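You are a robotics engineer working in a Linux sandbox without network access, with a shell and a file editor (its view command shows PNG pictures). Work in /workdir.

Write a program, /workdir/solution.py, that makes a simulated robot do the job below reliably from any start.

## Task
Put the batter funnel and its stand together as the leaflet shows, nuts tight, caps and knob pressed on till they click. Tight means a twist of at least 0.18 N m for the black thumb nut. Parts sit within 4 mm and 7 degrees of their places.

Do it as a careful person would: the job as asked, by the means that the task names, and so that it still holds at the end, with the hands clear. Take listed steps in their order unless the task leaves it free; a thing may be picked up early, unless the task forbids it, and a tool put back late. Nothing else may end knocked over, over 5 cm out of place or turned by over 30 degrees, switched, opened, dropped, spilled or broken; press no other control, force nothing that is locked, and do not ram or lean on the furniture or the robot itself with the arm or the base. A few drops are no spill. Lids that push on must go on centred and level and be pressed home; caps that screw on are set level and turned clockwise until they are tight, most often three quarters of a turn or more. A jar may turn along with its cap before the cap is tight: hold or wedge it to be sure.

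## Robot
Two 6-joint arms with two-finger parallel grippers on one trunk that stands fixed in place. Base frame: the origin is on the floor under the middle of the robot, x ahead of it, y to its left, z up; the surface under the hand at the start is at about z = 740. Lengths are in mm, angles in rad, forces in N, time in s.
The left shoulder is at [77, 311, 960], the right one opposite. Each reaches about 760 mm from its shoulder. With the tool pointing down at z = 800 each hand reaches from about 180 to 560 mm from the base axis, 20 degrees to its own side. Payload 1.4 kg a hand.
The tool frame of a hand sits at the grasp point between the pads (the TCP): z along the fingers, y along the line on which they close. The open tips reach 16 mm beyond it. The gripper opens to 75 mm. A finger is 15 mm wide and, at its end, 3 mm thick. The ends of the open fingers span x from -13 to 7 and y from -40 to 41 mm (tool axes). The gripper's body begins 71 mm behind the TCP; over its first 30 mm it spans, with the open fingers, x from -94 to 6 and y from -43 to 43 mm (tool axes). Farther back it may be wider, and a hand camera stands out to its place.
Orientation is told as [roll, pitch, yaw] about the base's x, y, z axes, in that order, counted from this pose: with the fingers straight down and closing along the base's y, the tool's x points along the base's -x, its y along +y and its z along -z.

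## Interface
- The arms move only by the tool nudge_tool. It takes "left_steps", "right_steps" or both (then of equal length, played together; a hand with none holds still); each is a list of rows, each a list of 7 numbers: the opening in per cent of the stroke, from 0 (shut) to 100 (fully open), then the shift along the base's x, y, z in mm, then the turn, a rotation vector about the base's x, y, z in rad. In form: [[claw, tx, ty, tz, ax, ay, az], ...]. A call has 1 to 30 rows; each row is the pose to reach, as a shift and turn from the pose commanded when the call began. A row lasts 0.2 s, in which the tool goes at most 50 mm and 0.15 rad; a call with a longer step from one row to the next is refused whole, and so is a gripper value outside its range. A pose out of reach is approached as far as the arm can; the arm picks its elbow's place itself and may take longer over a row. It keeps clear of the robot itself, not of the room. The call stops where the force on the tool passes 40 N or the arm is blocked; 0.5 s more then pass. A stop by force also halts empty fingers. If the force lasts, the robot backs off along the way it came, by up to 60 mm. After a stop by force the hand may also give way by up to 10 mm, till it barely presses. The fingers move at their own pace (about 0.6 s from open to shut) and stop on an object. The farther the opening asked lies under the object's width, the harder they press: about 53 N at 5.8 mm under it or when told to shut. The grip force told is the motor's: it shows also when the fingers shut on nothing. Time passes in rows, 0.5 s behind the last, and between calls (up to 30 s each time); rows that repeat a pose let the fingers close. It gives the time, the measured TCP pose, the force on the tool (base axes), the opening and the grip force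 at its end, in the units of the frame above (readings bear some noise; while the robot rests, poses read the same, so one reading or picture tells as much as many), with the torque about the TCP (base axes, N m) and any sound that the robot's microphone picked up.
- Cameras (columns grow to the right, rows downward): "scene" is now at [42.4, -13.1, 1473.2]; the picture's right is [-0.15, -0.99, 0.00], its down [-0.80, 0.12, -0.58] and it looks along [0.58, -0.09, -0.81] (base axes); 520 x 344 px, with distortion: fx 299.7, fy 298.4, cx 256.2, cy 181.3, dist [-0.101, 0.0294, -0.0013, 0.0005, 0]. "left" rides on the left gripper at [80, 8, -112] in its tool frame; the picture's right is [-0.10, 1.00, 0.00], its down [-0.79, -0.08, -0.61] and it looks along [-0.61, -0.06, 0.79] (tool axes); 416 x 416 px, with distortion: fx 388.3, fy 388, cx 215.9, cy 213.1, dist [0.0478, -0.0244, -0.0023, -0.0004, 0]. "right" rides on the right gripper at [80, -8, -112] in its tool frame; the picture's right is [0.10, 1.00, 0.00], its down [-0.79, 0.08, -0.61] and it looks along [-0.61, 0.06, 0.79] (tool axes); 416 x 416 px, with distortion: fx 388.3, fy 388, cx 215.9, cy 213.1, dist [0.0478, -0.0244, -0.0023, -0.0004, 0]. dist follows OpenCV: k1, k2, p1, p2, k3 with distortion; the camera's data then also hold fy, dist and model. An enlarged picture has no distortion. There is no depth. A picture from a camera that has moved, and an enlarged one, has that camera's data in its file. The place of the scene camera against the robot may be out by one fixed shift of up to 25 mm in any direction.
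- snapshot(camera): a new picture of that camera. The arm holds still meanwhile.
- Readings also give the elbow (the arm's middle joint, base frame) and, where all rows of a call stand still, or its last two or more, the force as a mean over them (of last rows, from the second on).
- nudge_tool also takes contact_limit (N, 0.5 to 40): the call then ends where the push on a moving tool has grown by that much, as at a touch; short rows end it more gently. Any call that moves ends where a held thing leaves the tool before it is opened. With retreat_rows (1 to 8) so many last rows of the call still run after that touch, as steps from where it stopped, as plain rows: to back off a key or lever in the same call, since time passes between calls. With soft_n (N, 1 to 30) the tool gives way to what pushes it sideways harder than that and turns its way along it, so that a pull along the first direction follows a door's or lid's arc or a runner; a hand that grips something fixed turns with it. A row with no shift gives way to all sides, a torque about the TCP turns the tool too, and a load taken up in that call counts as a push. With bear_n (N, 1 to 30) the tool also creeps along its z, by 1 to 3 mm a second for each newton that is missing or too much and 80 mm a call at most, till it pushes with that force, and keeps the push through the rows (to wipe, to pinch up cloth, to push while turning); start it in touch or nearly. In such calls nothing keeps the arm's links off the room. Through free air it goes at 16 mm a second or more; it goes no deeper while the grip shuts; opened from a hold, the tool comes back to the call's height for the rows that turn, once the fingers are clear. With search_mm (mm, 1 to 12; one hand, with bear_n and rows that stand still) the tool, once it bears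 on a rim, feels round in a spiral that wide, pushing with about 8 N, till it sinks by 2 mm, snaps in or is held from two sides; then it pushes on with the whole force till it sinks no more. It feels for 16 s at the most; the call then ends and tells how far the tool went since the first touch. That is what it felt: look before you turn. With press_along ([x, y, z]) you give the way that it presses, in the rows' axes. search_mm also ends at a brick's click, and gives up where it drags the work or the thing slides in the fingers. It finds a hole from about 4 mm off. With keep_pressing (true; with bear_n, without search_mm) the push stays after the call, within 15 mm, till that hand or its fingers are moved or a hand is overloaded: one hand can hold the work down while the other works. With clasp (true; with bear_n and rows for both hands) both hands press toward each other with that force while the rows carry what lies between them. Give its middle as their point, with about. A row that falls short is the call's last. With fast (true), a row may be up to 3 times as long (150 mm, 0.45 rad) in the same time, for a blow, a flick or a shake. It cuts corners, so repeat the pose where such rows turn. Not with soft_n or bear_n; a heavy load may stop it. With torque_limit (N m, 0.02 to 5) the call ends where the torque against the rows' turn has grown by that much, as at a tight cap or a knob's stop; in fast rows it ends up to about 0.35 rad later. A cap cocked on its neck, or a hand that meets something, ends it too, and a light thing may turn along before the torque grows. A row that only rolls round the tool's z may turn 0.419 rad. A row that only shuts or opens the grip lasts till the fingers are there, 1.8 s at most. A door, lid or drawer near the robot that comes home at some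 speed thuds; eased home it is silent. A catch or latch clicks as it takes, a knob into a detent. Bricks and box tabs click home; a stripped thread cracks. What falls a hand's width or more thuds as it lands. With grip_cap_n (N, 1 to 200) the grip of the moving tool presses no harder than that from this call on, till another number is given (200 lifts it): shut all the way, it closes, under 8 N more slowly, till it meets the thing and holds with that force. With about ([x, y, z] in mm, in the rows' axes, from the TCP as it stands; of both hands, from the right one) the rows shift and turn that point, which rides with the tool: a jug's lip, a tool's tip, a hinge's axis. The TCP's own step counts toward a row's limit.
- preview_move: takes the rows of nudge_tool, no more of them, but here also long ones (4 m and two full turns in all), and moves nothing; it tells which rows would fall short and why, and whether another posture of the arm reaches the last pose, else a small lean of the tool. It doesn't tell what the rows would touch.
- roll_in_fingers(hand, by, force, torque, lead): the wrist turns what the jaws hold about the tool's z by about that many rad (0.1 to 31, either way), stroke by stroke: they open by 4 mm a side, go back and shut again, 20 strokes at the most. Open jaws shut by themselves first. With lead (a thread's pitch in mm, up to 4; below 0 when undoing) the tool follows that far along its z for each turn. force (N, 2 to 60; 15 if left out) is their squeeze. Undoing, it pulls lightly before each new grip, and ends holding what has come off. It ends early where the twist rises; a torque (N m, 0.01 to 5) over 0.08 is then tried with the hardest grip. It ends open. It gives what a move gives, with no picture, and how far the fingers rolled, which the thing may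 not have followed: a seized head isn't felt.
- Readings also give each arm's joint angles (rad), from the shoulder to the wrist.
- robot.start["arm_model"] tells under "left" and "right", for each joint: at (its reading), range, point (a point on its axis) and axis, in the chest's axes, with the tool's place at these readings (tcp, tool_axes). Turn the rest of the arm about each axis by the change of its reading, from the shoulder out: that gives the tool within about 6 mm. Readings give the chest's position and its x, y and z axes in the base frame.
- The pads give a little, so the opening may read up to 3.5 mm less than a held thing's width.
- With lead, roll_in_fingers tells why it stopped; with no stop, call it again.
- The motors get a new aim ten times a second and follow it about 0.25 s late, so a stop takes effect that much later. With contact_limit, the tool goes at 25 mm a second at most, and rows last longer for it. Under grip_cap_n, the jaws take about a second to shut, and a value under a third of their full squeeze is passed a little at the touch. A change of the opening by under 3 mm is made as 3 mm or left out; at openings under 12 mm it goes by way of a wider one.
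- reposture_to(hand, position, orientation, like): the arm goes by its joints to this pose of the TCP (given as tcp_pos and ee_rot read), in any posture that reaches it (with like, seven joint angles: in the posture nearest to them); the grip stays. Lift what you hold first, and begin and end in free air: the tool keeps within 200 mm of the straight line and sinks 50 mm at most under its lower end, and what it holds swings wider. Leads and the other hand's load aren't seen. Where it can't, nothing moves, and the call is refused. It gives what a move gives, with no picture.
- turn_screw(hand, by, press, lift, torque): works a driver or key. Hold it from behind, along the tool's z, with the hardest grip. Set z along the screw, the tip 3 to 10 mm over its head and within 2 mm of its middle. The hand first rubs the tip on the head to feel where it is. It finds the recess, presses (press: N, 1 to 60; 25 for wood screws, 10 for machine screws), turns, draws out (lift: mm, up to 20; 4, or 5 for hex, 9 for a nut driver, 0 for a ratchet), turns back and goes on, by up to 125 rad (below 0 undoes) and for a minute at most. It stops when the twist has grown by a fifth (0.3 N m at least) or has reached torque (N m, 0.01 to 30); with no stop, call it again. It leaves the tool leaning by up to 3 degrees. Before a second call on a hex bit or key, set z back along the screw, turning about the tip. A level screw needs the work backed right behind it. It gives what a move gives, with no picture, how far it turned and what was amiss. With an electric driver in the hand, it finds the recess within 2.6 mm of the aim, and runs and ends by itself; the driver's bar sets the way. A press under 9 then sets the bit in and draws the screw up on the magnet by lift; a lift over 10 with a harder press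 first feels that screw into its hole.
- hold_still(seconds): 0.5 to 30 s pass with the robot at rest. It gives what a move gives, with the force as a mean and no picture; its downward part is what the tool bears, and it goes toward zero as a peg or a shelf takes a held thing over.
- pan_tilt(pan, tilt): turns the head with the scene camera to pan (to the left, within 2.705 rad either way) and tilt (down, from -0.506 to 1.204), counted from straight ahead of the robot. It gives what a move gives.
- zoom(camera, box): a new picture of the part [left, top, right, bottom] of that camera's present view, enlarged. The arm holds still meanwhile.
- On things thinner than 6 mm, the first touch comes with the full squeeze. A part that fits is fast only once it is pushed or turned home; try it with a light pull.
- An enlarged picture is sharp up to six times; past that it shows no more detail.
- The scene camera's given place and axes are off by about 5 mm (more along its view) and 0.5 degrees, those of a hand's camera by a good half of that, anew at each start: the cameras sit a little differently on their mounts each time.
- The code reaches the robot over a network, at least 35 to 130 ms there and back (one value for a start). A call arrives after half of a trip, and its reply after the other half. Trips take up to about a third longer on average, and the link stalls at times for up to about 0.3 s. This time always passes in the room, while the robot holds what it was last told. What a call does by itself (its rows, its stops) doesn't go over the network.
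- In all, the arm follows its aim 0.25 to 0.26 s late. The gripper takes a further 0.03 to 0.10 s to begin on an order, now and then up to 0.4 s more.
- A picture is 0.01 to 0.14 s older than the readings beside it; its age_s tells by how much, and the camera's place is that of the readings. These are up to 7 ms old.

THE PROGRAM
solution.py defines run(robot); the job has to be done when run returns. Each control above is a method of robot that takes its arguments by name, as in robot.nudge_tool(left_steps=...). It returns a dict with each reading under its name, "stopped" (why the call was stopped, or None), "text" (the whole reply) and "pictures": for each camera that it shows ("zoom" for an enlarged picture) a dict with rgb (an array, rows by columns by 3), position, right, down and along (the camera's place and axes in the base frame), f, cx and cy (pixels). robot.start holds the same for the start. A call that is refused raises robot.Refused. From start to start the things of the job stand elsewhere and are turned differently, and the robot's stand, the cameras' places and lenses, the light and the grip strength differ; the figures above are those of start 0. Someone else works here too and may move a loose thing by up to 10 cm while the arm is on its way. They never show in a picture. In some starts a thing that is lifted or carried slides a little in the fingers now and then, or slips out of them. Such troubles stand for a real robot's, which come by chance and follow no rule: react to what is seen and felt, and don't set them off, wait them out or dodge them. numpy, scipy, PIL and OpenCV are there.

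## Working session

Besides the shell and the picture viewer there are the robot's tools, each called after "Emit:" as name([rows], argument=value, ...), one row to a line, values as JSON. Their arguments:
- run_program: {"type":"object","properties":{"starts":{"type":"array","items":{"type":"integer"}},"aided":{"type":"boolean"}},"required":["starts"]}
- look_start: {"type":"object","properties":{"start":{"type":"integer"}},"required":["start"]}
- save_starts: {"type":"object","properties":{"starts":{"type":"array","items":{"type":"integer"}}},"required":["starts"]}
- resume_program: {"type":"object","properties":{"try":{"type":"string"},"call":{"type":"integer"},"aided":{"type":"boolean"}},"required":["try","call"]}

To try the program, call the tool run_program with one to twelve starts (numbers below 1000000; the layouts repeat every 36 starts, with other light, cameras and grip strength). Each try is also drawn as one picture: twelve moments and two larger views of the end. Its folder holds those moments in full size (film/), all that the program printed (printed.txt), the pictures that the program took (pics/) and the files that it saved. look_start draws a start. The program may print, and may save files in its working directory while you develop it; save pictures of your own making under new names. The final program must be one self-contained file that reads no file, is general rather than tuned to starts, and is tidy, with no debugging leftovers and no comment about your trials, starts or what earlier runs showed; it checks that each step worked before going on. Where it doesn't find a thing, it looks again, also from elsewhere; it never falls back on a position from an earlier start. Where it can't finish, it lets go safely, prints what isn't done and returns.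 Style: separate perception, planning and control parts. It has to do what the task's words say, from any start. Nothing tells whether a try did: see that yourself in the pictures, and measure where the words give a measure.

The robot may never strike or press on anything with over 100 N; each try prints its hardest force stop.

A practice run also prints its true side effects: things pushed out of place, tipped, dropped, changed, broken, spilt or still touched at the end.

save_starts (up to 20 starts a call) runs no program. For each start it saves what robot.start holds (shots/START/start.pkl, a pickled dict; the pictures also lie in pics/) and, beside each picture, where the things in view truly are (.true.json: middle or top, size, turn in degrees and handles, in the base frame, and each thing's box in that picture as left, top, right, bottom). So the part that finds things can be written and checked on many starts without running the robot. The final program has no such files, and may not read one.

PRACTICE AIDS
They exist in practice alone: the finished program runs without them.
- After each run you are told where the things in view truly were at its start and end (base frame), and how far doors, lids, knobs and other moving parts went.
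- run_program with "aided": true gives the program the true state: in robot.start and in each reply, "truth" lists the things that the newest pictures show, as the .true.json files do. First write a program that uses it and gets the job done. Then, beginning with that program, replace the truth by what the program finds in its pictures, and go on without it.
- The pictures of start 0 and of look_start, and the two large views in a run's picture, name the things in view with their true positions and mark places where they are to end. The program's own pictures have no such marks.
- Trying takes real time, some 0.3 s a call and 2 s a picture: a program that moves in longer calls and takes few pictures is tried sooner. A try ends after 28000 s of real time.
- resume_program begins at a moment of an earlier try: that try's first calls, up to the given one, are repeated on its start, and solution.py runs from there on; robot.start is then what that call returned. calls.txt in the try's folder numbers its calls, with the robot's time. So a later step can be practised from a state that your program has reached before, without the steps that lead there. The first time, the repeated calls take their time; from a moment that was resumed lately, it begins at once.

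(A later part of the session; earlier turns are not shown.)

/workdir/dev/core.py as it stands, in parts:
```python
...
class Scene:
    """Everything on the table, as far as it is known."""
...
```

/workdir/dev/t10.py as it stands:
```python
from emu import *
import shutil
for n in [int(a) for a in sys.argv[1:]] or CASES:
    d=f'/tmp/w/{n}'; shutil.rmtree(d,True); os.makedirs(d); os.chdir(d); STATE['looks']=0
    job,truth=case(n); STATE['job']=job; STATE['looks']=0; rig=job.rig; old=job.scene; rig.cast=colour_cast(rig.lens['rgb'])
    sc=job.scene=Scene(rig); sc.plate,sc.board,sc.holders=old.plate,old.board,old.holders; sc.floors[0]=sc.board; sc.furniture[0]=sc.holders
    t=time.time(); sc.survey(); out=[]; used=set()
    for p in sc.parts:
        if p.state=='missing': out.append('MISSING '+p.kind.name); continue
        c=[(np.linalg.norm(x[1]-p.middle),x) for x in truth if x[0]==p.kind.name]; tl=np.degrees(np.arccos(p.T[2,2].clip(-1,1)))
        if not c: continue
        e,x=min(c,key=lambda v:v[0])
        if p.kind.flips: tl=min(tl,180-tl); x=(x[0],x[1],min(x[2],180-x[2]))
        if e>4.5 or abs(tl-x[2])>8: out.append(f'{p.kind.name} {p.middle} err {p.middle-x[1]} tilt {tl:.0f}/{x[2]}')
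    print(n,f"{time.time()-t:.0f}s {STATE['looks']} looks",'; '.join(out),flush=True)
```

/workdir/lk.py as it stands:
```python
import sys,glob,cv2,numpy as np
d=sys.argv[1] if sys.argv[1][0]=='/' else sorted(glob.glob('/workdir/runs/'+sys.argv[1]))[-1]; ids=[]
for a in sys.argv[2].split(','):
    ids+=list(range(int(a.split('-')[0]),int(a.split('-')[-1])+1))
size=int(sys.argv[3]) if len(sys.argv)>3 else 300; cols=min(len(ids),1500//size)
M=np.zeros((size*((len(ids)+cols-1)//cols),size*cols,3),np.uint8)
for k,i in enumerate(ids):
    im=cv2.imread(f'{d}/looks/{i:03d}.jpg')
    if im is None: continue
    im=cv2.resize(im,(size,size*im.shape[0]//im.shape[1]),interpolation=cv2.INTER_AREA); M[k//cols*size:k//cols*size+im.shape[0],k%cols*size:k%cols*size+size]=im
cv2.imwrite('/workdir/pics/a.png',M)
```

```bash
cd /workdir; git add -A >/dev/null; git commit -qm finder
cut -c9-140 /tmp/w/0/log.txt; cut -c9-140 /tmp/w/2/log.txt | tail -16; sed -i "s#d=glob.glob('/workdir/runs/'+sys.argv\[1\])\[-1\]#d=sys.argv[1] if sys.argv[1][0]=='/' else sorted(glob.glob('/workdir/runs/'+sys.argv[1]))[-1]#" lk.py; python3 lk.py /tmp/w/0 4-23 300
```

```text
ident 1 head leg OK [125.9 269.  826.9] 0 [0 e0.94 c0.00 m1.01]
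ident 2 head leg OK [125.9 327.  826.9] 0 [0 e0.95 c0.00 m1.02]
ident 3 head leg OK [125.9 385.1 826.9] 0 [0 e0.93 c0.00 m1.00]
ident 4 head carrier ring OK [-21.  309.5 784.5] 0 [0 e0.73 c0.64 m1.24]
ident 5 head funnel no [  68.1 -309.4  813.6] 1 [0 e0.16 c0.00 m0.03]
ident 6 head valve rod OK [ 116.1 -155.5  831.6] 0 [0 e0.97 c0.00 m1.05]
ident 7 head bridge OK [ -44.9 -309.9  764.9] 0 [0 e0.76 c0.67 m1.18]
ident 8 head funnel OK [  30.7 -749.7  773.7] 61 [62 e0.57 c0.00 m0.58] [62 e0.37 c0.00 m0.36]
ident 9 head drip cup OK [ 56.1 149.9 762.9] 1 [0 e0.63 c0.99 m1.23] [180 e0.45 c1.00 m0.95]
ident 10 head spring OK [-173.3 -295.1  752.4] 71 [63 e0.51 c0.00 m0.46] [90 e0.44 c0.00 m0.44]
ident 11 head knob OK [-183.    78.3  753. ] 88 [90 e0.78 c0.81 m1.30] [90 e0.59 c0.81 m1.08]
ident 12 head thumb nut no [  48.1 -332.4  764.8] 90 [90 e0.48 c0.15 m0.57] [90 e0.43 c0.25 m0.54]
ident 13 head thumb nut no [  61.7 -342.6  764.4] 90 [90 e0.50 c0.20 m0.63] [90 e0.53 c0.07 m0.61]
ident 14 head thumb nut no [-104.8  153.   764.6] 90 [90 e0.35 c0.51 m0.57] [90 e0.35 c0.51 m0.54]
ident 15 head thumb nut no [-226.1  332.   752.6] 90 [90 e0.30 c0.21 m0.37] [0 e0.27 c0.16 m0.32]
ident 16 head thumb nut no
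ident 17 head thumb nut no [  49.2 -333.3  764.9] 90 [90 e0.51 c0.12 m0.59] [90 e0.48 c0.16 m0.57]
ident 18 head thumb nut OK [176.3 307.3 746.9] 0 [0 e0.53 c0.38 m0.73] [112 e0.54 c0.45 m0.72]
ident 19 head thumb nut OK [-112.2 -382.4  758.9] 0 [0 e0.76 c0.82 m1.28] [180 e0.61 c0.83 m1.12]
ident 20 head wide nozzle no [-118.1 -266.3  762. ] 113 [113 e0.56 c0.15 m0.68] [113 e0.56 c0.15 m0.67]
ident 21 head wide nozzle OK [ -72.5 -165.3  763.2] 0 [0 e0.82 c0.86 m1.41] [113 e0.56 c0.75 m0.99]
ident 22 head narrow nozzle OK [  99.  -199.5  763.2] 0 [0 e0.83 c0.69 m1.32] [113 e0.56 c0.55 m0.88]
ident 23 head cap OK [  44.6 -333.1  760.9] 90 [90 e0.53 c0.33 m0.72] [90 e0.46 c0.29 m0.61]
ident 24 head cap OK [-157.  -119.1  759. ] 1 [0 e0.97 c0.65 m1.43] [180 e0.56 c0.63 m0.94]
ident 25 head cap OK [-104.8  157.5  759. ] 0 [0 e0.66 c0.99 m1.22] [90 e0.57 c0.95 m1.08]
ident 3 head leg OK [126.3 385.8 827.3] 0 [0 e0.92 c0.00 m0.97]
ident 4 head carrier ring OK [-20.8 309.8 784.8] 0 [0 e0.74 c0.65 m1.25]
ident 5 head funnel OK [  70.4 -309.6  814.8] 0 [0 e0.60 c0.00 m0.68]
ident 6 head valve rod no
ident 7 head bridge OK [ -46.6 -292.5  767.8] 0 [0 e0.61 c0.40 m0.85]
ident 8 head valve rod OK [ 131.8 -692.5  750.2] 90 [90 e0.48 c0.00 m0.49] [90 e0.46 c0.00 m0.47]
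ident 9 head drip cup OK [ 68.7 159.2 779.4] 90 [90 e0.50 c0.38 m0.72] [90 e0.48 c0.39 m0.69]
ident 10 head spring OK [  -1.3 -439.   746.9] 90 [90 e0.71 c0.00 m0.78] [63 e0.67 c0.00 m0.67]
ident 11 head knob no [129.9 198.5 764.9] 90 [90 e0.71 c0.21 m0.90] [90 e0.71 c0.08 m0.84]
ident 12 head thumb nut OK [ -37.4 -391.6  759.1] 1 [0 e0.71 c0.48 m1.02] [90 e0.62 c0.60 m0.98]
ident 13 head thumb nut OK [-115.2 -269.3  759. ] 0 [0 e0.77 c0.92 m1.35] [180 e0.65 c0.93 m1.24]
ident 14 head wide nozzle OK [  26.9 -190.   763.2] 0 [0 e0.86 c0.98 m1.52] [113 e0.64 c0.97 m1.22]
ident 15 head narrow nozzle OK [ -58.4 -171.   763.2] 0 [0 e0.87 c0.74 m1.41] [180 e0.55 c0.61 m0.90]
ident 16 head cap OK [   5.8 -446.6  749. ] 90 [90 e0.83 c0.46 m1.12] [0 e0.77 c0.37 m1.01]
ident 17 head cap OK [-167.4 -292.   752.2] 113 [135 e0.78 c0.45 m1.07] [180 e0.54 c0.14 m0.66]
ident 18 head cap OK [-156.8  300.5  758.9] 1 [0 e0.87 c0.67 m1.31] [90 e0.77 c0.68 m1.19]bash: git: command not found
bash: git: command not found
```

View /workdir/pics/a.png

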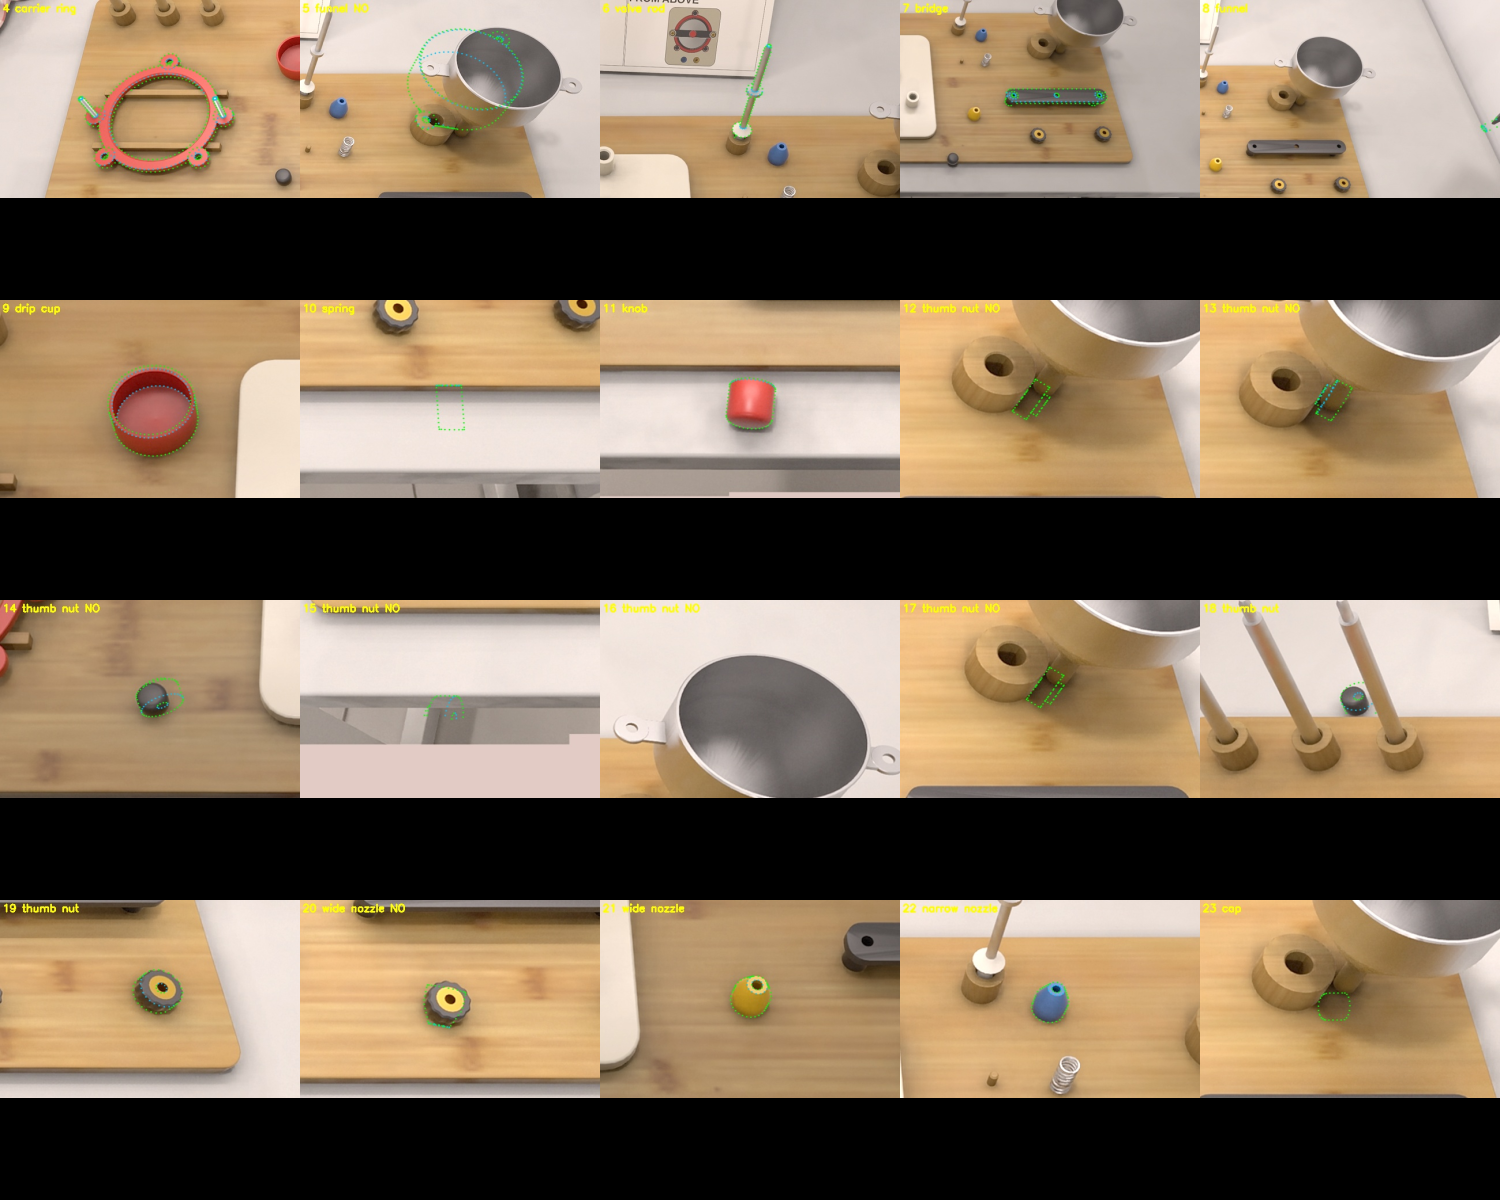

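```bash
cd /workdir; ls; wc -l src/*.py dev/*.py
```

```text
build.py
dev
lg.sh
lk.py
mont.py
pics
runs
shots
show_truth.py
solution.py
src
start0
stats_truth.py
   242 src/a_geometry.py
   243 src/b_shapes.py
    82 src/c_kinematics.py
   170 src/d_belief.py
   236 src/e_matching.py
   195 src/f_finding.py
   151 src/g_scene.py
   272 src/h_planning.py
   231 src/i_control.py
   230 src/j_job.py
    57 dev/ba.py
    74 dev/ba2.py
   157 dev/cad.py
  2071 dev/core.py
    86 dev/drive.py
    27 dev/emu.py
   100 dev/exp1.py
     7 dev/f1.py
    16 dev/f2.py
     9 dev/f3.py
    21 dev/f4.py
     7 dev/f5.py
    14 dev/f6.py
  2058 dev/final.py
    36 dev/g1.py
    43 dev/kin.py
    10 dev/m1.py
     6 dev/off.py
    30 dev/p1.py
    30 dev/probe_common.py
    21 dev/t1.py
    15 dev/t10.py
    16 dev/t2.py
    10 dev/t3.py
    57 dev/t4.py
    17 dev/t5.py
    43 dev/t6.py
    24 dev/t7.py
     9 dev/t8.py
    14 dev/t9.py
    24 dev/tools.py
     9 dev/v1.py
    36 dev/vis.py
  7206 total
```

```bash
cd /workdir; cat src/a_geometry.py src/b_shapes.py
```

```text
"""Assembles the batter funnel and its stand as the leaflet shows.

The file has four parts: models (shapes, arm), perception, planning and control.
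Lengths are in mm, angles in rad; poses are 4 x 4 matrices; a twist is (shift, turn).
World poses are told in the frame of the stand: its axis is x = y = 0, and z is the base's height.
"""
import itertools
from dataclasses import dataclass, field
from functools import cached_property, lru_cache

import cv2
import numpy as np
from scipy.sparse.csgraph import dijkstra
from scipy.spatial import ConvexHull
from scipy.spatial.distance import cdist
from scipy.spatial.transform import Rotation

# ======================================================================================
# Geometry
# ======================================================================================

EX, EY, EZ = np.eye(3)


def unit(v):
    v = np.asarray(v, float)
    return v / np.maximum(np.linalg.norm(v, axis=-1, keepdims=True), 1e-12)


def skew(w):
    return np.array([[0.0, -w[2], w[1]], [w[2], 0.0, -w[0]], [-w[1], w[0], 0.0]])


def rot(w):
    """The rotation matrix of a rotation vector."""
    return cv2.Rodrigues(np.asarray(w, float))[0]


def turning(axis, angle):
    """The rotations about a unit axis by one angle or by a stack of angles."""
    K, angle = skew(axis), np.asarray(angle, float)[..., None, None]
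    return np.eye(3) + np.sin(angle) * K + (1 - np.cos(angle)) * (K @ K)


def rotvec(R):
    return Rotation.from_matrix(R).as_rotvec()


def swing(a, b):
    """The smallest rotation that takes the direction a to b."""
    a, b = unit(a), unit(b)
    axis = np.cross(a, b)
    if np.linalg.norm(axis) < 1e-9:
        axis = np.cross(a, EY if abs(a[1]) < 0.9 else EX)
    return rot(unit(axis) * angle_between(a, b))


def angle_between(a, b):
    return np.arctan2(np.linalg.norm(np.cross(a, b)), np.dot(a, b))


def pose(R=np.eye(3), p=(0, 0, 0)):
    T = np.zeros(np.broadcast_shapes(np.shape(R)[:-2], np.shape(p)[:-1]) + (4, 4))
    T[..., :3, :3], T[..., :3, 3], T[..., 3, 3] = R, p, 1
    return T


def moved(T, shift):
    return pose(T[..., :3, :3], T[..., :3, 3] + shift)


def inverse(T):
    return pose(T[:3, :3].T, -T[:3, :3].T @ T[:3, 3])


def apply(T, X):
    """The points X of the frame T (or of each frame of a stack) in the frame that T is told in."""
    X = np.asarray(X, float)
    return X @ np.swapaxes(T[..., :3, :3], -1, -2) + (T[..., :3, 3] if X.ndim == 1 else T[..., None, :3, 3])


def small_pose(twist):
    return pose(rot(twist[3:]), twist[:3])


def adjoint(T):
    """Takes a twist in the frame T to the frame that T is told in."""
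    A = np.zeros((6, 6))
    A[:3, :3] = A[3:, 3:] = T[:3, :3]
    A[:3, 3:] = skew(T[:3, 3]) @ T[:3, :3]
    return A


def between(A, B, share):
    turn = rotvec(B[:3, :3] @ A[:3, :3].T)
    return pose(rot(turn * share) @ A[:3, :3], A[:3, 3] + share * (B[:3, 3] - A[:3, 3]))


def spread(shift, turn):
    """The covariance of a twist with these standard deviations (one or three of each)."""
    return np.diag(np.r_[np.ones(3) * shift, np.ones(3) * turn] ** 2)


def rounded_box(x0, x1, y0, y1, radius, steps=5):
    corners = [(x1 - radius, y1 - radius), (x0 + radius, y1 - radius),
               (x0 + radius, y0 + radius), (x1 - radius, y0 + radius)]
    return [(x + radius * np.cos(a), y + radius * np.sin(a)) for k, (x, y) in enumerate(corners)
            for a in (k + np.linspace(0, 1, steps + 1)) * np.pi / 2]


def prism(outline, z0, z1):
    return [(x, y, z) for z in (z0, z1) for x, y in outline]


def box(x0, x1, y0, y1, z0, z1):
    return list(itertools.product((x0, x1), (y0, y1), (z0, z1)))


class Shape:
    """A solid made of lathed pieces and convex hulls.

    A lathed piece is (x, y, profile): the profile's (radius, z) points run with the material on their left.
    """

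    CREASE = 0.8

    def __init__(self, lathes=(), hulls=()):
        self.lathes = [(x, y, np.array(p, float)) for x, y, p in lathes]
        self.faces = np.array([[x, y, *p[i], *p[i + 1]] for x, y, p in self.lathes
                               for i in range(len(p) - 1)]).reshape(-1, 6)
        self.planes, ridges, corners = [], [], []
        for points in hulls:
            hull = ConvexHull(np.array(points, float))
            self.planes.append(np.unique(hull.equations.round(4), axis=0))
            corners.append(hull.points)
            for i, near in enumerate(hull.neighbors):
                for k, j in enumerate(near):
                    na, nb = hull.equations[i, :3], hull.equations[j, :3]
                    if i < j and na @ nb < 0.9999:
                        ridges.append(np.r_[hull.points[np.delete(hull.simplices[i], k)].ravel(), na, nb])
        self.ridges = np.array(ridges).reshape(-1, 12)
        for x, y, p in self.lathes:
            r = p[:, 0].max()
            corners.append(box(x - r, x + r, y - r, y + r, p[:, 1].min(), p[:, 1].max()))
        corners = np.vstack(corners)
        self.low, self.high = corners.min(0), corners.max(0)
        self.middle = (self.low + self.high) / 2
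        self.corners = np.array(list(itertools.product(*zip(self.low, self.high))))

    @cached_property
    def skin(self):
        """Points on the surface, about 7 mm apart."""
        points = [np.linspace(r[:3], r[3:6], int(np.linalg.norm(r[3:6] - r[:3]) / 7) + 2) for r in self.ridges]
        for x, y, r0, z0, r1, z1 in self.faces:
            for r, z in np.linspace((r0, z0), (r1, z1), int(np.hypot(r1 - r0, z1 - z0) / 9) + 1, endpoint=False):
                a = np.linspace(0, 2 * np.pi, 4 * int(r / 4 + 1.5), endpoint=False)
                points.append(np.c_[x + r * np.cos(a), y + r * np.sin(a), z + 0 * a])
        return np.unique(np.vstack(points).round(2), axis=0)

    def blocks(self, X, eye):
        """Which of the sight lines from the points X to the eye this shape cuts."""
        D = eye - X
        D = np.where(np.abs(D) < 1e-9, 1e-9, D)
        t0, t1 = (self.low - X) / D, (self.high - X) / D
        near = np.maximum(np.minimum(t0, t1).max(1), 0) <= np.minimum(np.maximum(t0, t1).min(1), 1)
        if near.any():
            near[near] = self._cuts(X[near], D[near])
        return near

    def _cuts(self, X, D):
        cx, cy, r0, z0, r1, z1 = self.faces.T
        px, py, pz = X[:, :1] - cx, X[:, 1:2] - cy, X[:, 2:] - z0
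        dx, dy, dz = D[:, :1], D[:, 1:2], D[:, 2:]
        height = np.where(np.abs(z1 - z0) < 1e-3, 1e-3, z1 - z0)
        slope = (r1 - r0) / height
        r = r0 + slope * pz
        a = dx * dx + dy * dy - (slope * dz) ** 2
        b = px * dx + py * dy - r * slope * dz
        square = b * b - a * (px * px + py * py - r * r)
        hit = np.zeros(len(X), bool)
        for sign in (-1, 1):
            t = (sign * np.sqrt(np.maximum(square, 0)) - b) / np.where(np.abs(a) < 1e-9, 1e-9, a)
            along = (pz + t * dz) / height
            hit |= ((square > 0) & (t > 0) & (t < 1) & (along >= 0) & (along <= 1)).any(1)
        for planes in self.planes:
            rate = D @ planes[:, :3].T
            t = -(X @ planes[:, :3].T + planes[:, 3]) / np.where(np.abs(rate) < 1e-9, 1e-9, rate)
            hit |= np.where(rate <= -1e-9, t, 0).max(1, initial=0) < np.where(rate > -1e-9, t, 1).min(1, initial=1)
        return hit

    def distance(self, X):
        """How far the points X lie outside the shape."""
        best = np.full(len(X), np.inf)
        for x, y, p in self.lathes:
            q = np.c_[np.hypot(X[:, 0] - x, X[:, 1] - y), X[:, 2]][:, None] - p
            edge = np.roll(p, -1, 0) - p
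            t = np.clip((q * edge).sum(2) / np.maximum((edge * edge).sum(1), 1e-9), 0, 1)
            gap = np.linalg.norm(q - t[..., None] * edge, axis=2).min(1)
            spans = (q[..., 1] > 0) != (q[..., 1] > edge[:, 1])
            right = (edge[:, 0] * q[..., 1] - edge[:, 1] * q[..., 0]) * np.sign(edge[:, 1]) > 0
            best = np.minimum(best, np.where((spans & right).sum(1) % 2, -gap, gap))
        for planes in self.planes:
            best = np.minimum(best, (X @ planes[:, :3].T + planes[:, 3]).max(1))
        return best

    def edges(self, eye, step):
        """The outlines and creases that face the eye, as rows of point, tangent, outward normal, is-outline."""
        rows = []

        def add(X, tangent, na, nb, sharp):
            fa, fb = ((eye - X) * na).sum(1) > 0, ((eye - X) * nb).sum(1) > 0
            rows.append(np.c_[X, tangent, unit(na + nb), fa != fb][(fa != fb) | (fa & fb & sharp)])

        for x, y, p in self.lathes:
            d = unit(np.diff(p, axis=0))
            nr, nz = d[:, 1], -d[:, 0]
            for i in range(0 if np.allclose(p[0], p[-1]) else 1, len(p) - 1):
                if p[i, 0] > 0:
                    count = int(max(10, 2 * np.pi * p[i, 0] / step))
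                    a = (np.arange(count) + 0.5) * 2 * np.pi / count
                    out = np.c_[np.cos(a), np.sin(a), 0 * a]
                    add([x, y, p[i, 1]] + p[i, 0] * out, np.cross(EZ, out), nr[i - 1] * out + nz[i - 1] * EZ,
                        nr[i] * out + nz[i] * EZ, d[i - 1] @ d[i] < self.CREASE)
            ex, ey = eye[0] - x, eye[1] - y
            for i in np.flatnonzero(nr > 0.05):
                c = (nr[i] * p[i, 0] - nz[i] * (eye[2] - p[i, 1])) / (nr[i] * np.hypot(ex, ey) + 1e-9)
                count = int(np.linalg.norm(p[i + 1] - p[i]) / step + 0.7)
                if abs(c) < 1 and count:
                    rz = p[i] + np.outer((np.arange(count) + 0.5) / count, p[i + 1] - p[i])
                    for a in np.arctan2(ey, ex) + np.array([1, -1]) * np.arccos(c):
                        out = np.array([np.cos(a), np.sin(a), 0])
                        rest = np.r_[d[i, 0] * out + d[i, 1] * EZ, nr[i] * out + nz[i] * EZ, 1]
                        rows.append(np.c_[[x, y, 0] + rz[:, :1] * out + rz[:, 1:] * EZ, np.tile(rest, (count, 1))])
        if len(self.ridges):
            start, run = self.ridges[:, :3], self.ridges[:, 3:6] - self.ridges[:, :3]
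            length = np.linalg.norm(run, axis=1)
            at = np.arange(step / 2, length.sum(), step)
            k = np.searchsorted(np.cumsum(length), at)
            share = 1 - (np.cumsum(length)[k] - at) / length[k]
            na, nb = self.ridges[k, 6:9], self.ridges[k, 9:]
            add(start[k] + share[:, None] * run[k], unit(run[k]), na, nb, (na * nb).sum(1) < self.CREASE)
        return np.vstack(rows)
# ======================================================================================
# Models of the parts, their surroundings and the hand
# ======================================================================================

TABLE_Z, BOARD_Z, PLATE_Z = 740.0, 752.0, 766.0
TABLE_EDGE, BOARD_HALF = -212.0, np.array([160.0, 430.0])
SOCKETS = [(76 * np.cos(a), 76 * np.sin(a)) for a in np.radians([0, 135, -135])]
STUDS = [(0.0, 76.0), (0.0, -76.0)]
PEGS = [(-98.0, 24.0), (-98.0, -24.0)]
LEG_HOLDERS = [(125.0, 269.0), (125.0, 327.0), (125.0, 385.0)]
ROD_HOLDER, FUNNEL_HOLDER, RING_REST = (115.0, -155.0), (70.0, -310.0), (-30.0, 310.0)
SHOULDER, RING_THICKNESS, STUD_TOP, EAR_Z, EAR_THICKNESS, BRIDGE_TOP, COLLAR_TOP = 136.0, 7.0, 47.0, 106.0, 2.6, 26.0, 98.0


def tube(inner, outer, z0, z1):
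    return [(inner, z0), (outer, z0), (outer, z1), (inner, z1), (inner, z0)]


def dome(radius, height, fillet):
    return [(radius - fillet * (1 - np.cos(a)), height - fillet * (1 - np.sin(a)))
            for a in np.linspace(0, np.pi / 2, 5)] + [(0, height)]


def lathed(profile):
    return Shape([(0, 0, profile)])


def nozzle(tip, bore):
    return lathed([(bore, 1.2), (bore + 1.2, 0), (11, 0), (11, 10.5), (tip, 22.5), (bore, 22.5), (bore, 1.2)])


PLATE = Shape([(x, y, [(11.5, 0), (11.5, 24), (7.75, 24), (6.25, 22.5), (6.25, 0)]) for x, y in SOCKETS]
              + [(x, y, [(0, 0), (2.55, 0), (2.55, 13), (1.5, 15), (0, 15)]) for x, y in PEGS]
              + [(0, 0, [(31.5, 0), (31.5, 4.2), (28.6, 4.2), (28.6, 0)])],
              [prism(rounded_box(-119.6, 94.7, -94.6, 94.6, 21.6), -10.4, 0)])
LEG = lathed([(0, 0), (5, 0), (6, 1), (6, SHOULDER), (3.5, SHOULDER), (3.5, 148.9), (2, 152), (0, 152)])
CUP = lathed([(0, 0), (27.5, 0), (27.5, 22), (25.1, 22), (25.1, 2.4), (0, 2.4)])
NARROW_NOZZLE, WIDE_NOZZLE = nozzle(5.5, 2.9), nozzle(6.0, 3.3)
CAP = lathed([(0, 11), (3.6, 11), (3.6, 1.3), (4.9, 0), (9, 0)] + dome(9, 14, 3))
KNOB = lathed([(0, 14), (3.6, 14), (3.6, 1.3), (4.9, 0), (12, 0), (13, 1)] + dome(13, 22, 4))
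NUT = lathed([(3.2, 1), (4.2, 0), (7.3, 0), (7.3, 3.8), (12.6, 3.8), (12.6, 14), (3.2, 14), (3.2, 1)])
SPRING = lathed(tube(5.5, 6.9, 0, 26))
ROD = lathed([(0, 0), (5.2, 0), (5.2, 25.4), (10.65, 30.8), (3.5, 36.8), (3.5, 94), (8, 94), (8, COLLAR_TOP),
              (3.5, COLLAR_TOP), (3.5, 155.8), (1.8, 161), (0, 161)])
RING = Shape([(0, 0, tube(58, 70.2, 0, RING_THICKNESS))]
             + [(x, y, tube(3.9, 11.5, 0, RING_THICKNESS)) for x, y in SOCKETS]
             + [(x, y, [(0, 0), (11.5, 0), (11.5, RING_THICKNESS), (3, RING_THICKNESS), (3, STUD_TOP - 1.5),
                        (2, STUD_TOP), (0, STUD_TOP)]) for x, y in STUDS])
FUNNEL = Shape([(0, 0, [(5.7, 0), (6.9, 0), (6.9, 24.5), (54.7, 88), (54.7, 126), (53.5, 126), (53.5, 88.3),
                        (5.7, 25), (5.7, 0)])]
               + [(x, y, tube(3.9, 10.7, EAR_Z, EAR_Z + EAR_THICKNESS)) for x, y in STUDS])
BRIDGE = Shape([(x, y, [(3.3, 0), (7.6, 0), (7.6, 25.9), (3.3, 26.02), (3.3, 0)]) for x, y in STUDS]
               + [(0, 0, [(4, 25), (4, 26.05), (0, 26.05)])],
               [prism(rounded_box(-13, 13, -88.3, 88.3, 11), 19.2, BRIDGE_TOP)])

BOARD = Shape(hulls=[prism(rounded_box(-160, 160, -430, 430, 12), TABLE_Z, BOARD_Z)])
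HOLDERS = Shape([(x, y, tube(7.1, 13.9, BOARD_Z, BOARD_Z + 21.5)) for x, y in LEG_HOLDERS]
                + [(*ROD_HOLDER, tube(6, 13, BOARD_Z, BOARD_Z + 19.6)),
                   (*FUNNEL_HOLDER, tube(8.9, 24, BOARD_Z, BOARD_Z + 22.7))],
                [box(RING_REST[0] + x - 3.8, RING_REST[0] + x + 3.8, RING_REST[1] - 74, RING_REST[1] + 74,
                     BOARD_Z, BOARD_Z + 10) for x in (-38, 33.5)])
TABLE = Shape(hulls=[box(TABLE_EDGE, 500, -720, 720, TABLE_Z - 40, TABLE_Z)])
TOWEL = Shape(hulls=[box(25, 340, 490, 690, TABLE_Z, TABLE_Z + 50)])
LEAFLET = Shape(hulls=[box(200, 400, -260, 300, TABLE_Z, TABLE_Z + 1) + box(280, 400, -260, 300, 1060, 1061)])
PLATFORM = Shape(hulls=[box(-200, 172, -420, 420, 850, 893)])

# A finger as (z, x of its slanted front edge, thickness); its back edge is straight.
FINGER_SECTIONS = np.array([(16, -5, 3), (-18, -33.5, 8.5), (-37, -52, 17), (-47, -71, 21),
                            (-55, -94, 25), (-72, -94, 25)], float)
FINGER_BACK = 7.0
PAD = np.array([1.0, 0.0, 9.0])
FULL_OPENING = 75.0
OPEN_FINGERTIPS = Shape(hulls=[[(x, side * (FULL_OPENING / 2 + y), z)
                                for z, xs, ys in ((16, (-5.4, 6.5), (0.2, 3.0)), (-18, (-33.5, 7.5), (0.95, 8.5)))
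                                for x in xs for y in ys] for side in (1, -1)])


@lru_cache(None)
def hand_shape(opening):
    """The hand as it hides things from the cameras."""
    slices = [[(x, side * (opening / 2 + y), z) for z, front, thickness in sections
               for x in (front - 0.5, FINGER_BACK + 0.5) for y in (0.2, thickness + 0.5)]
              for side in (1, -1) for sections in (FINGER_SECTIONS[:2], FINGER_SECTIONS[1:])]
    return Shape([(-44, 0, [(0, -200), (31, -200), (31, -92), (0, -92)])], slices + [box(-94, 9, -43, 43, -92, -63)])


@lru_cache(None)
def hand_balls(opening):
    """Balls (x, y, z, radius) that cover the hand. Away from the fingertips they are wider, for safety."""
    balls = []
    for z in (14.5, 10, 4, -3, -11, -20, -31, -44, -60):
        front, thickness = (np.interp(-z, -FINGER_SECTIONS[:, 0], FINGER_SECTIONS[:, k]) for k in (1, 2))
        r = thickness / 2
        for x in np.linspace(front + r, FINGER_BACK - r, int((FINGER_BACK - front) / (2 * r + 3)) + 2):
            balls += [(x, side * (opening / 2 + r), z, r + max(0.0, -0.06 * z)) for side in (1, -1)]
    balls += [(x, y, -81, 17) for x in np.linspace(-83, -4, 5) for y in np.linspace(-33, 33, 4)]
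    balls += [(-44, 0, z, 38) for z in (-110, -140, -172)] + [(-80, 0, -102, 24)]
    balls += [(x, 0, -122, 12) for x in (0, 18, 36, 54)]
    return np.array(balls + [(86, 0, -119, 26)], float)


@dataclass(eq=False)
class Rest:
    """A way to lie on a level floor: the tilt from upright and, if a part may be set down so, how far off that."""

    tilt: float
    leeway: float = 0.0


@dataclass(eq=False)
class Kind:
    """A kind of part. A hold is a point between the pads, the fingers' heading there and the width they meet.

    The shape looks the same after each of so many turns about its axis (0: any). Homes are its holders on the board.
    """

    name: str
    shape: Shape
    colour: str
    holds: list
    rests: list
    turns: int = 0
    flips: bool = False
    squeeze: float = 30.0
    homes: tuple = ()

    @property
    def width(self):
        return self.holds[0][2]

    @property
    def size(self):
        return (self.shape.high - self.shape.low).max()

    @property
    def large(self):
        return self.size > 80

    @cached_property
    def symmetries(self):
        count = self.turns or 24
        spins = pose(turning(EZ, np.arange(count) * 2 * np.pi / count))
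        flip = pose(turning(EX, np.pi), self.shape.high[2] * EZ)
        return np.concatenate([spins, spins @ flip]) if self.flips else spins

    def aligned(self, T, like):
        """Of the poses that look the same as T, the one whose axes lie nearest to those of another pose."""
        options = T @ self.symmetries
        T = options[(options[:, :3, :3] * like[:3, :3]).sum((1, 2)).argmax()]
        return T if self.turns else pose(swing(like[:3, 2], T[:3, 2]) @ like[:3, :3], T[:3, 3])

    def orientations(self, tilt, step):
        """The axes of the poses with this tilt, about a step apart."""
        level = abs(np.sin(tilt)) < 0.01
        if level and not self.turns:
            return turning(EY, [tilt])
        whole = 2 * np.pi / (self.turns if level else 1 + self.flips)
        headings = turning(EZ, np.linspace(0, whole, int(whole / step) + 1, endpoint=False))
        spins = turning(EZ, [0.0] if level or not self.turns else [-0.6, 0.0, 0.6])
        return (headings[:, None] @ turning(EY, tilt) @ spins).reshape(-1, 3, 3)

    def centred(self, R, middle):
        return pose(R, middle - R @ self.shape.middle)

    def half_height(self, R):
        return -((self.shape.skin - self.shape.middle) @ R[2]).min()


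def across(width, *heights):
    return [((0, 0, z), 0.0, width) for z in heights]


def along_wall(radius, z, width, degrees):
    return [((radius * np.cos(a), radius * np.sin(a), z), a + side * np.pi / 2, width)
            for a in np.radians(degrees) for side in (1, -1)]


LYING, UPSIDE_DOWN = np.pi / 2, np.pi
NOZZLE_RESTS = [Rest(0, 0.55), Rest(LYING), Rest(1.97, 0.2), Rest(UPSIDE_DOWN)]
CAP_RESTS = [Rest(0, 0.5), Rest(LYING, 0.37), Rest(UPSIDE_DOWN)]
RING_HOLDS = along_wall(64, 3.5, 12, [side * a for side in (1, -1) for a in (25, 45, 65, 112, 160)] + [180])
KINDS = {kind.name: kind for kind in [
    Kind("wide nozzle", WIDE_NOZZLE, "yellow", across(22, 8), NOZZLE_RESTS),
    Kind("narrow nozzle", NARROW_NOZZLE, "blue", across(22, 8), NOZZLE_RESTS),
    Kind("drip cup", CUP, "red", across(55, 13), [Rest(0, 0.55), Rest(LYING, 0.2), Rest(UPSIDE_DOWN)], squeeze=15.0),
    Kind("leg", LEG, "steel", across(12, 115, 90), [Rest(LYING, 0.02)], homes=[(*xy, BOARD_Z) for xy in LEG_HOLDERS]),
    Kind("carrier ring", RING, "red", RING_HOLDS, [Rest(0, 0.02)], turns=1, squeeze=50.0, homes=[(*RING_REST, BOARD_Z + 10)]),
    Kind("cap", CAP, "black", across(18, 8), CAP_RESTS, squeeze=50.0),
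    Kind("funnel", FUNNEL, "steel", along_wall(54.1, 120, 3, range(-60, 61, 15)), [Rest(0), Rest(1.08, 0.02)], turns=2,
         squeeze=50.0, homes=[(*FUNNEL_HOLDER, BOARD_Z)]),
    Kind("valve rod", ROD, "steel", across(7, 147), [Rest(LYING, 0.02)], homes=[(*ROD_HOLDER, BOARD_Z)]),
    Kind("spring", SPRING, "steel", across(13.8, 17), [Rest(0, 0.2), Rest(LYING, 0.4)], flips=True, squeeze=15.0),
    Kind("bridge", BRIDGE, "black", [((0, y, 22), np.pi / 2, 26) for y in (-45, -22, 0, 22)], [Rest(0, 0.02)],
         turns=2, squeeze=50.0),
    Kind("thumb nut", NUT, "black", across(25, 10), [Rest(0, 0.37), Rest(LYING, 0.2), Rest(UPSIDE_DOWN)], squeeze=50.0),
    Kind("knob", KNOB, "red", across(26, 12), CAP_RESTS, squeeze=50.0),
]}


@dataclass(eq=False)
class Place:
    """Where a part belongs, in the frame of what carries it.

    The part first engages at the height entry above its place, with its point tip; clear is the height at which it
    can be brought in from the side. The guides are the places of other parts that it has to meet.
    """

    name: str
    kind: str
    carrier: str
    at: tuple
    entry: float
    finish: str = "rest"
    clear: float = 0.0
    tip: tuple = (0.0, 0.0, 0.0)
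    guides: tuple = ()
    lever: float = 12.0
    pitch: float = 0.45

    def __post_init__(self):
        self.clear = max(self.clear, self.entry + 14)


LEGS = ("far leg", "left leg", "right leg")
BRIDGE_Z = RING_THICKNESS + EAR_THICKNESS
PLACES = [
    Place("wide nozzle", "wide nozzle", "plate", (*PEGS[1], 0), 15),
    Place("narrow nozzle", "narrow nozzle", "plate", (*PEGS[0], 0), 15),
    Place("drip cup", "drip cup", "plate", (0, 0, 0), 4.2, clear=32, lever=25),
    *[Place(name, "leg", "plate", (x, y, 0), 24, lever=30, pitch=0.6) for name, (x, y) in zip(LEGS, SOCKETS)],
    Place("carrier ring", "carrier ring", "plate", (0, 0, SHOULDER), 16, guides=LEGS, lever=70),
    *[Place("cap on the " + name, "cap", name, (0, 0, SHOULDER + RING_THICKNESS), 16 - RING_THICKNESS, "click",
            guides=("carrier ring",)) for name in LEGS],
    Place("funnel", "funnel", "carrier ring", (0, 0, RING_THICKNESS - EAR_Z), STUD_TOP - RING_THICKNESS, clear=125,
          tip=(0, 0, EAR_Z), lever=70),
    Place("valve rod", "valve rod", "funnel", (0, 0, 2), 24, clear=140, lever=30, pitch=0.6),
    Place("spring", "spring", "valve rod", (0, 0, COLLAR_TOP), 161 - COLLAR_TOP, pitch=0.7),
    Place("bridge", "bridge", "carrier ring", (0, 0, BRIDGE_Z), STUD_TOP - BRIDGE_Z, guides=("valve rod", "funnel"),
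          lever=70),
    *[Place(side + " thumb nut", "thumb nut", "carrier ring", (x, y, BRIDGE_Z + BRIDGE_TOP),
            STUD_TOP - BRIDGE_Z - BRIDGE_TOP, "screw", guides=("bridge",)) for side, (x, y) in zip(("left", "right"), STUDS)],
    Place("knob", "knob", "valve rod", (0, 0, 147), 14, "click", guides=("bridge",)),
]
```

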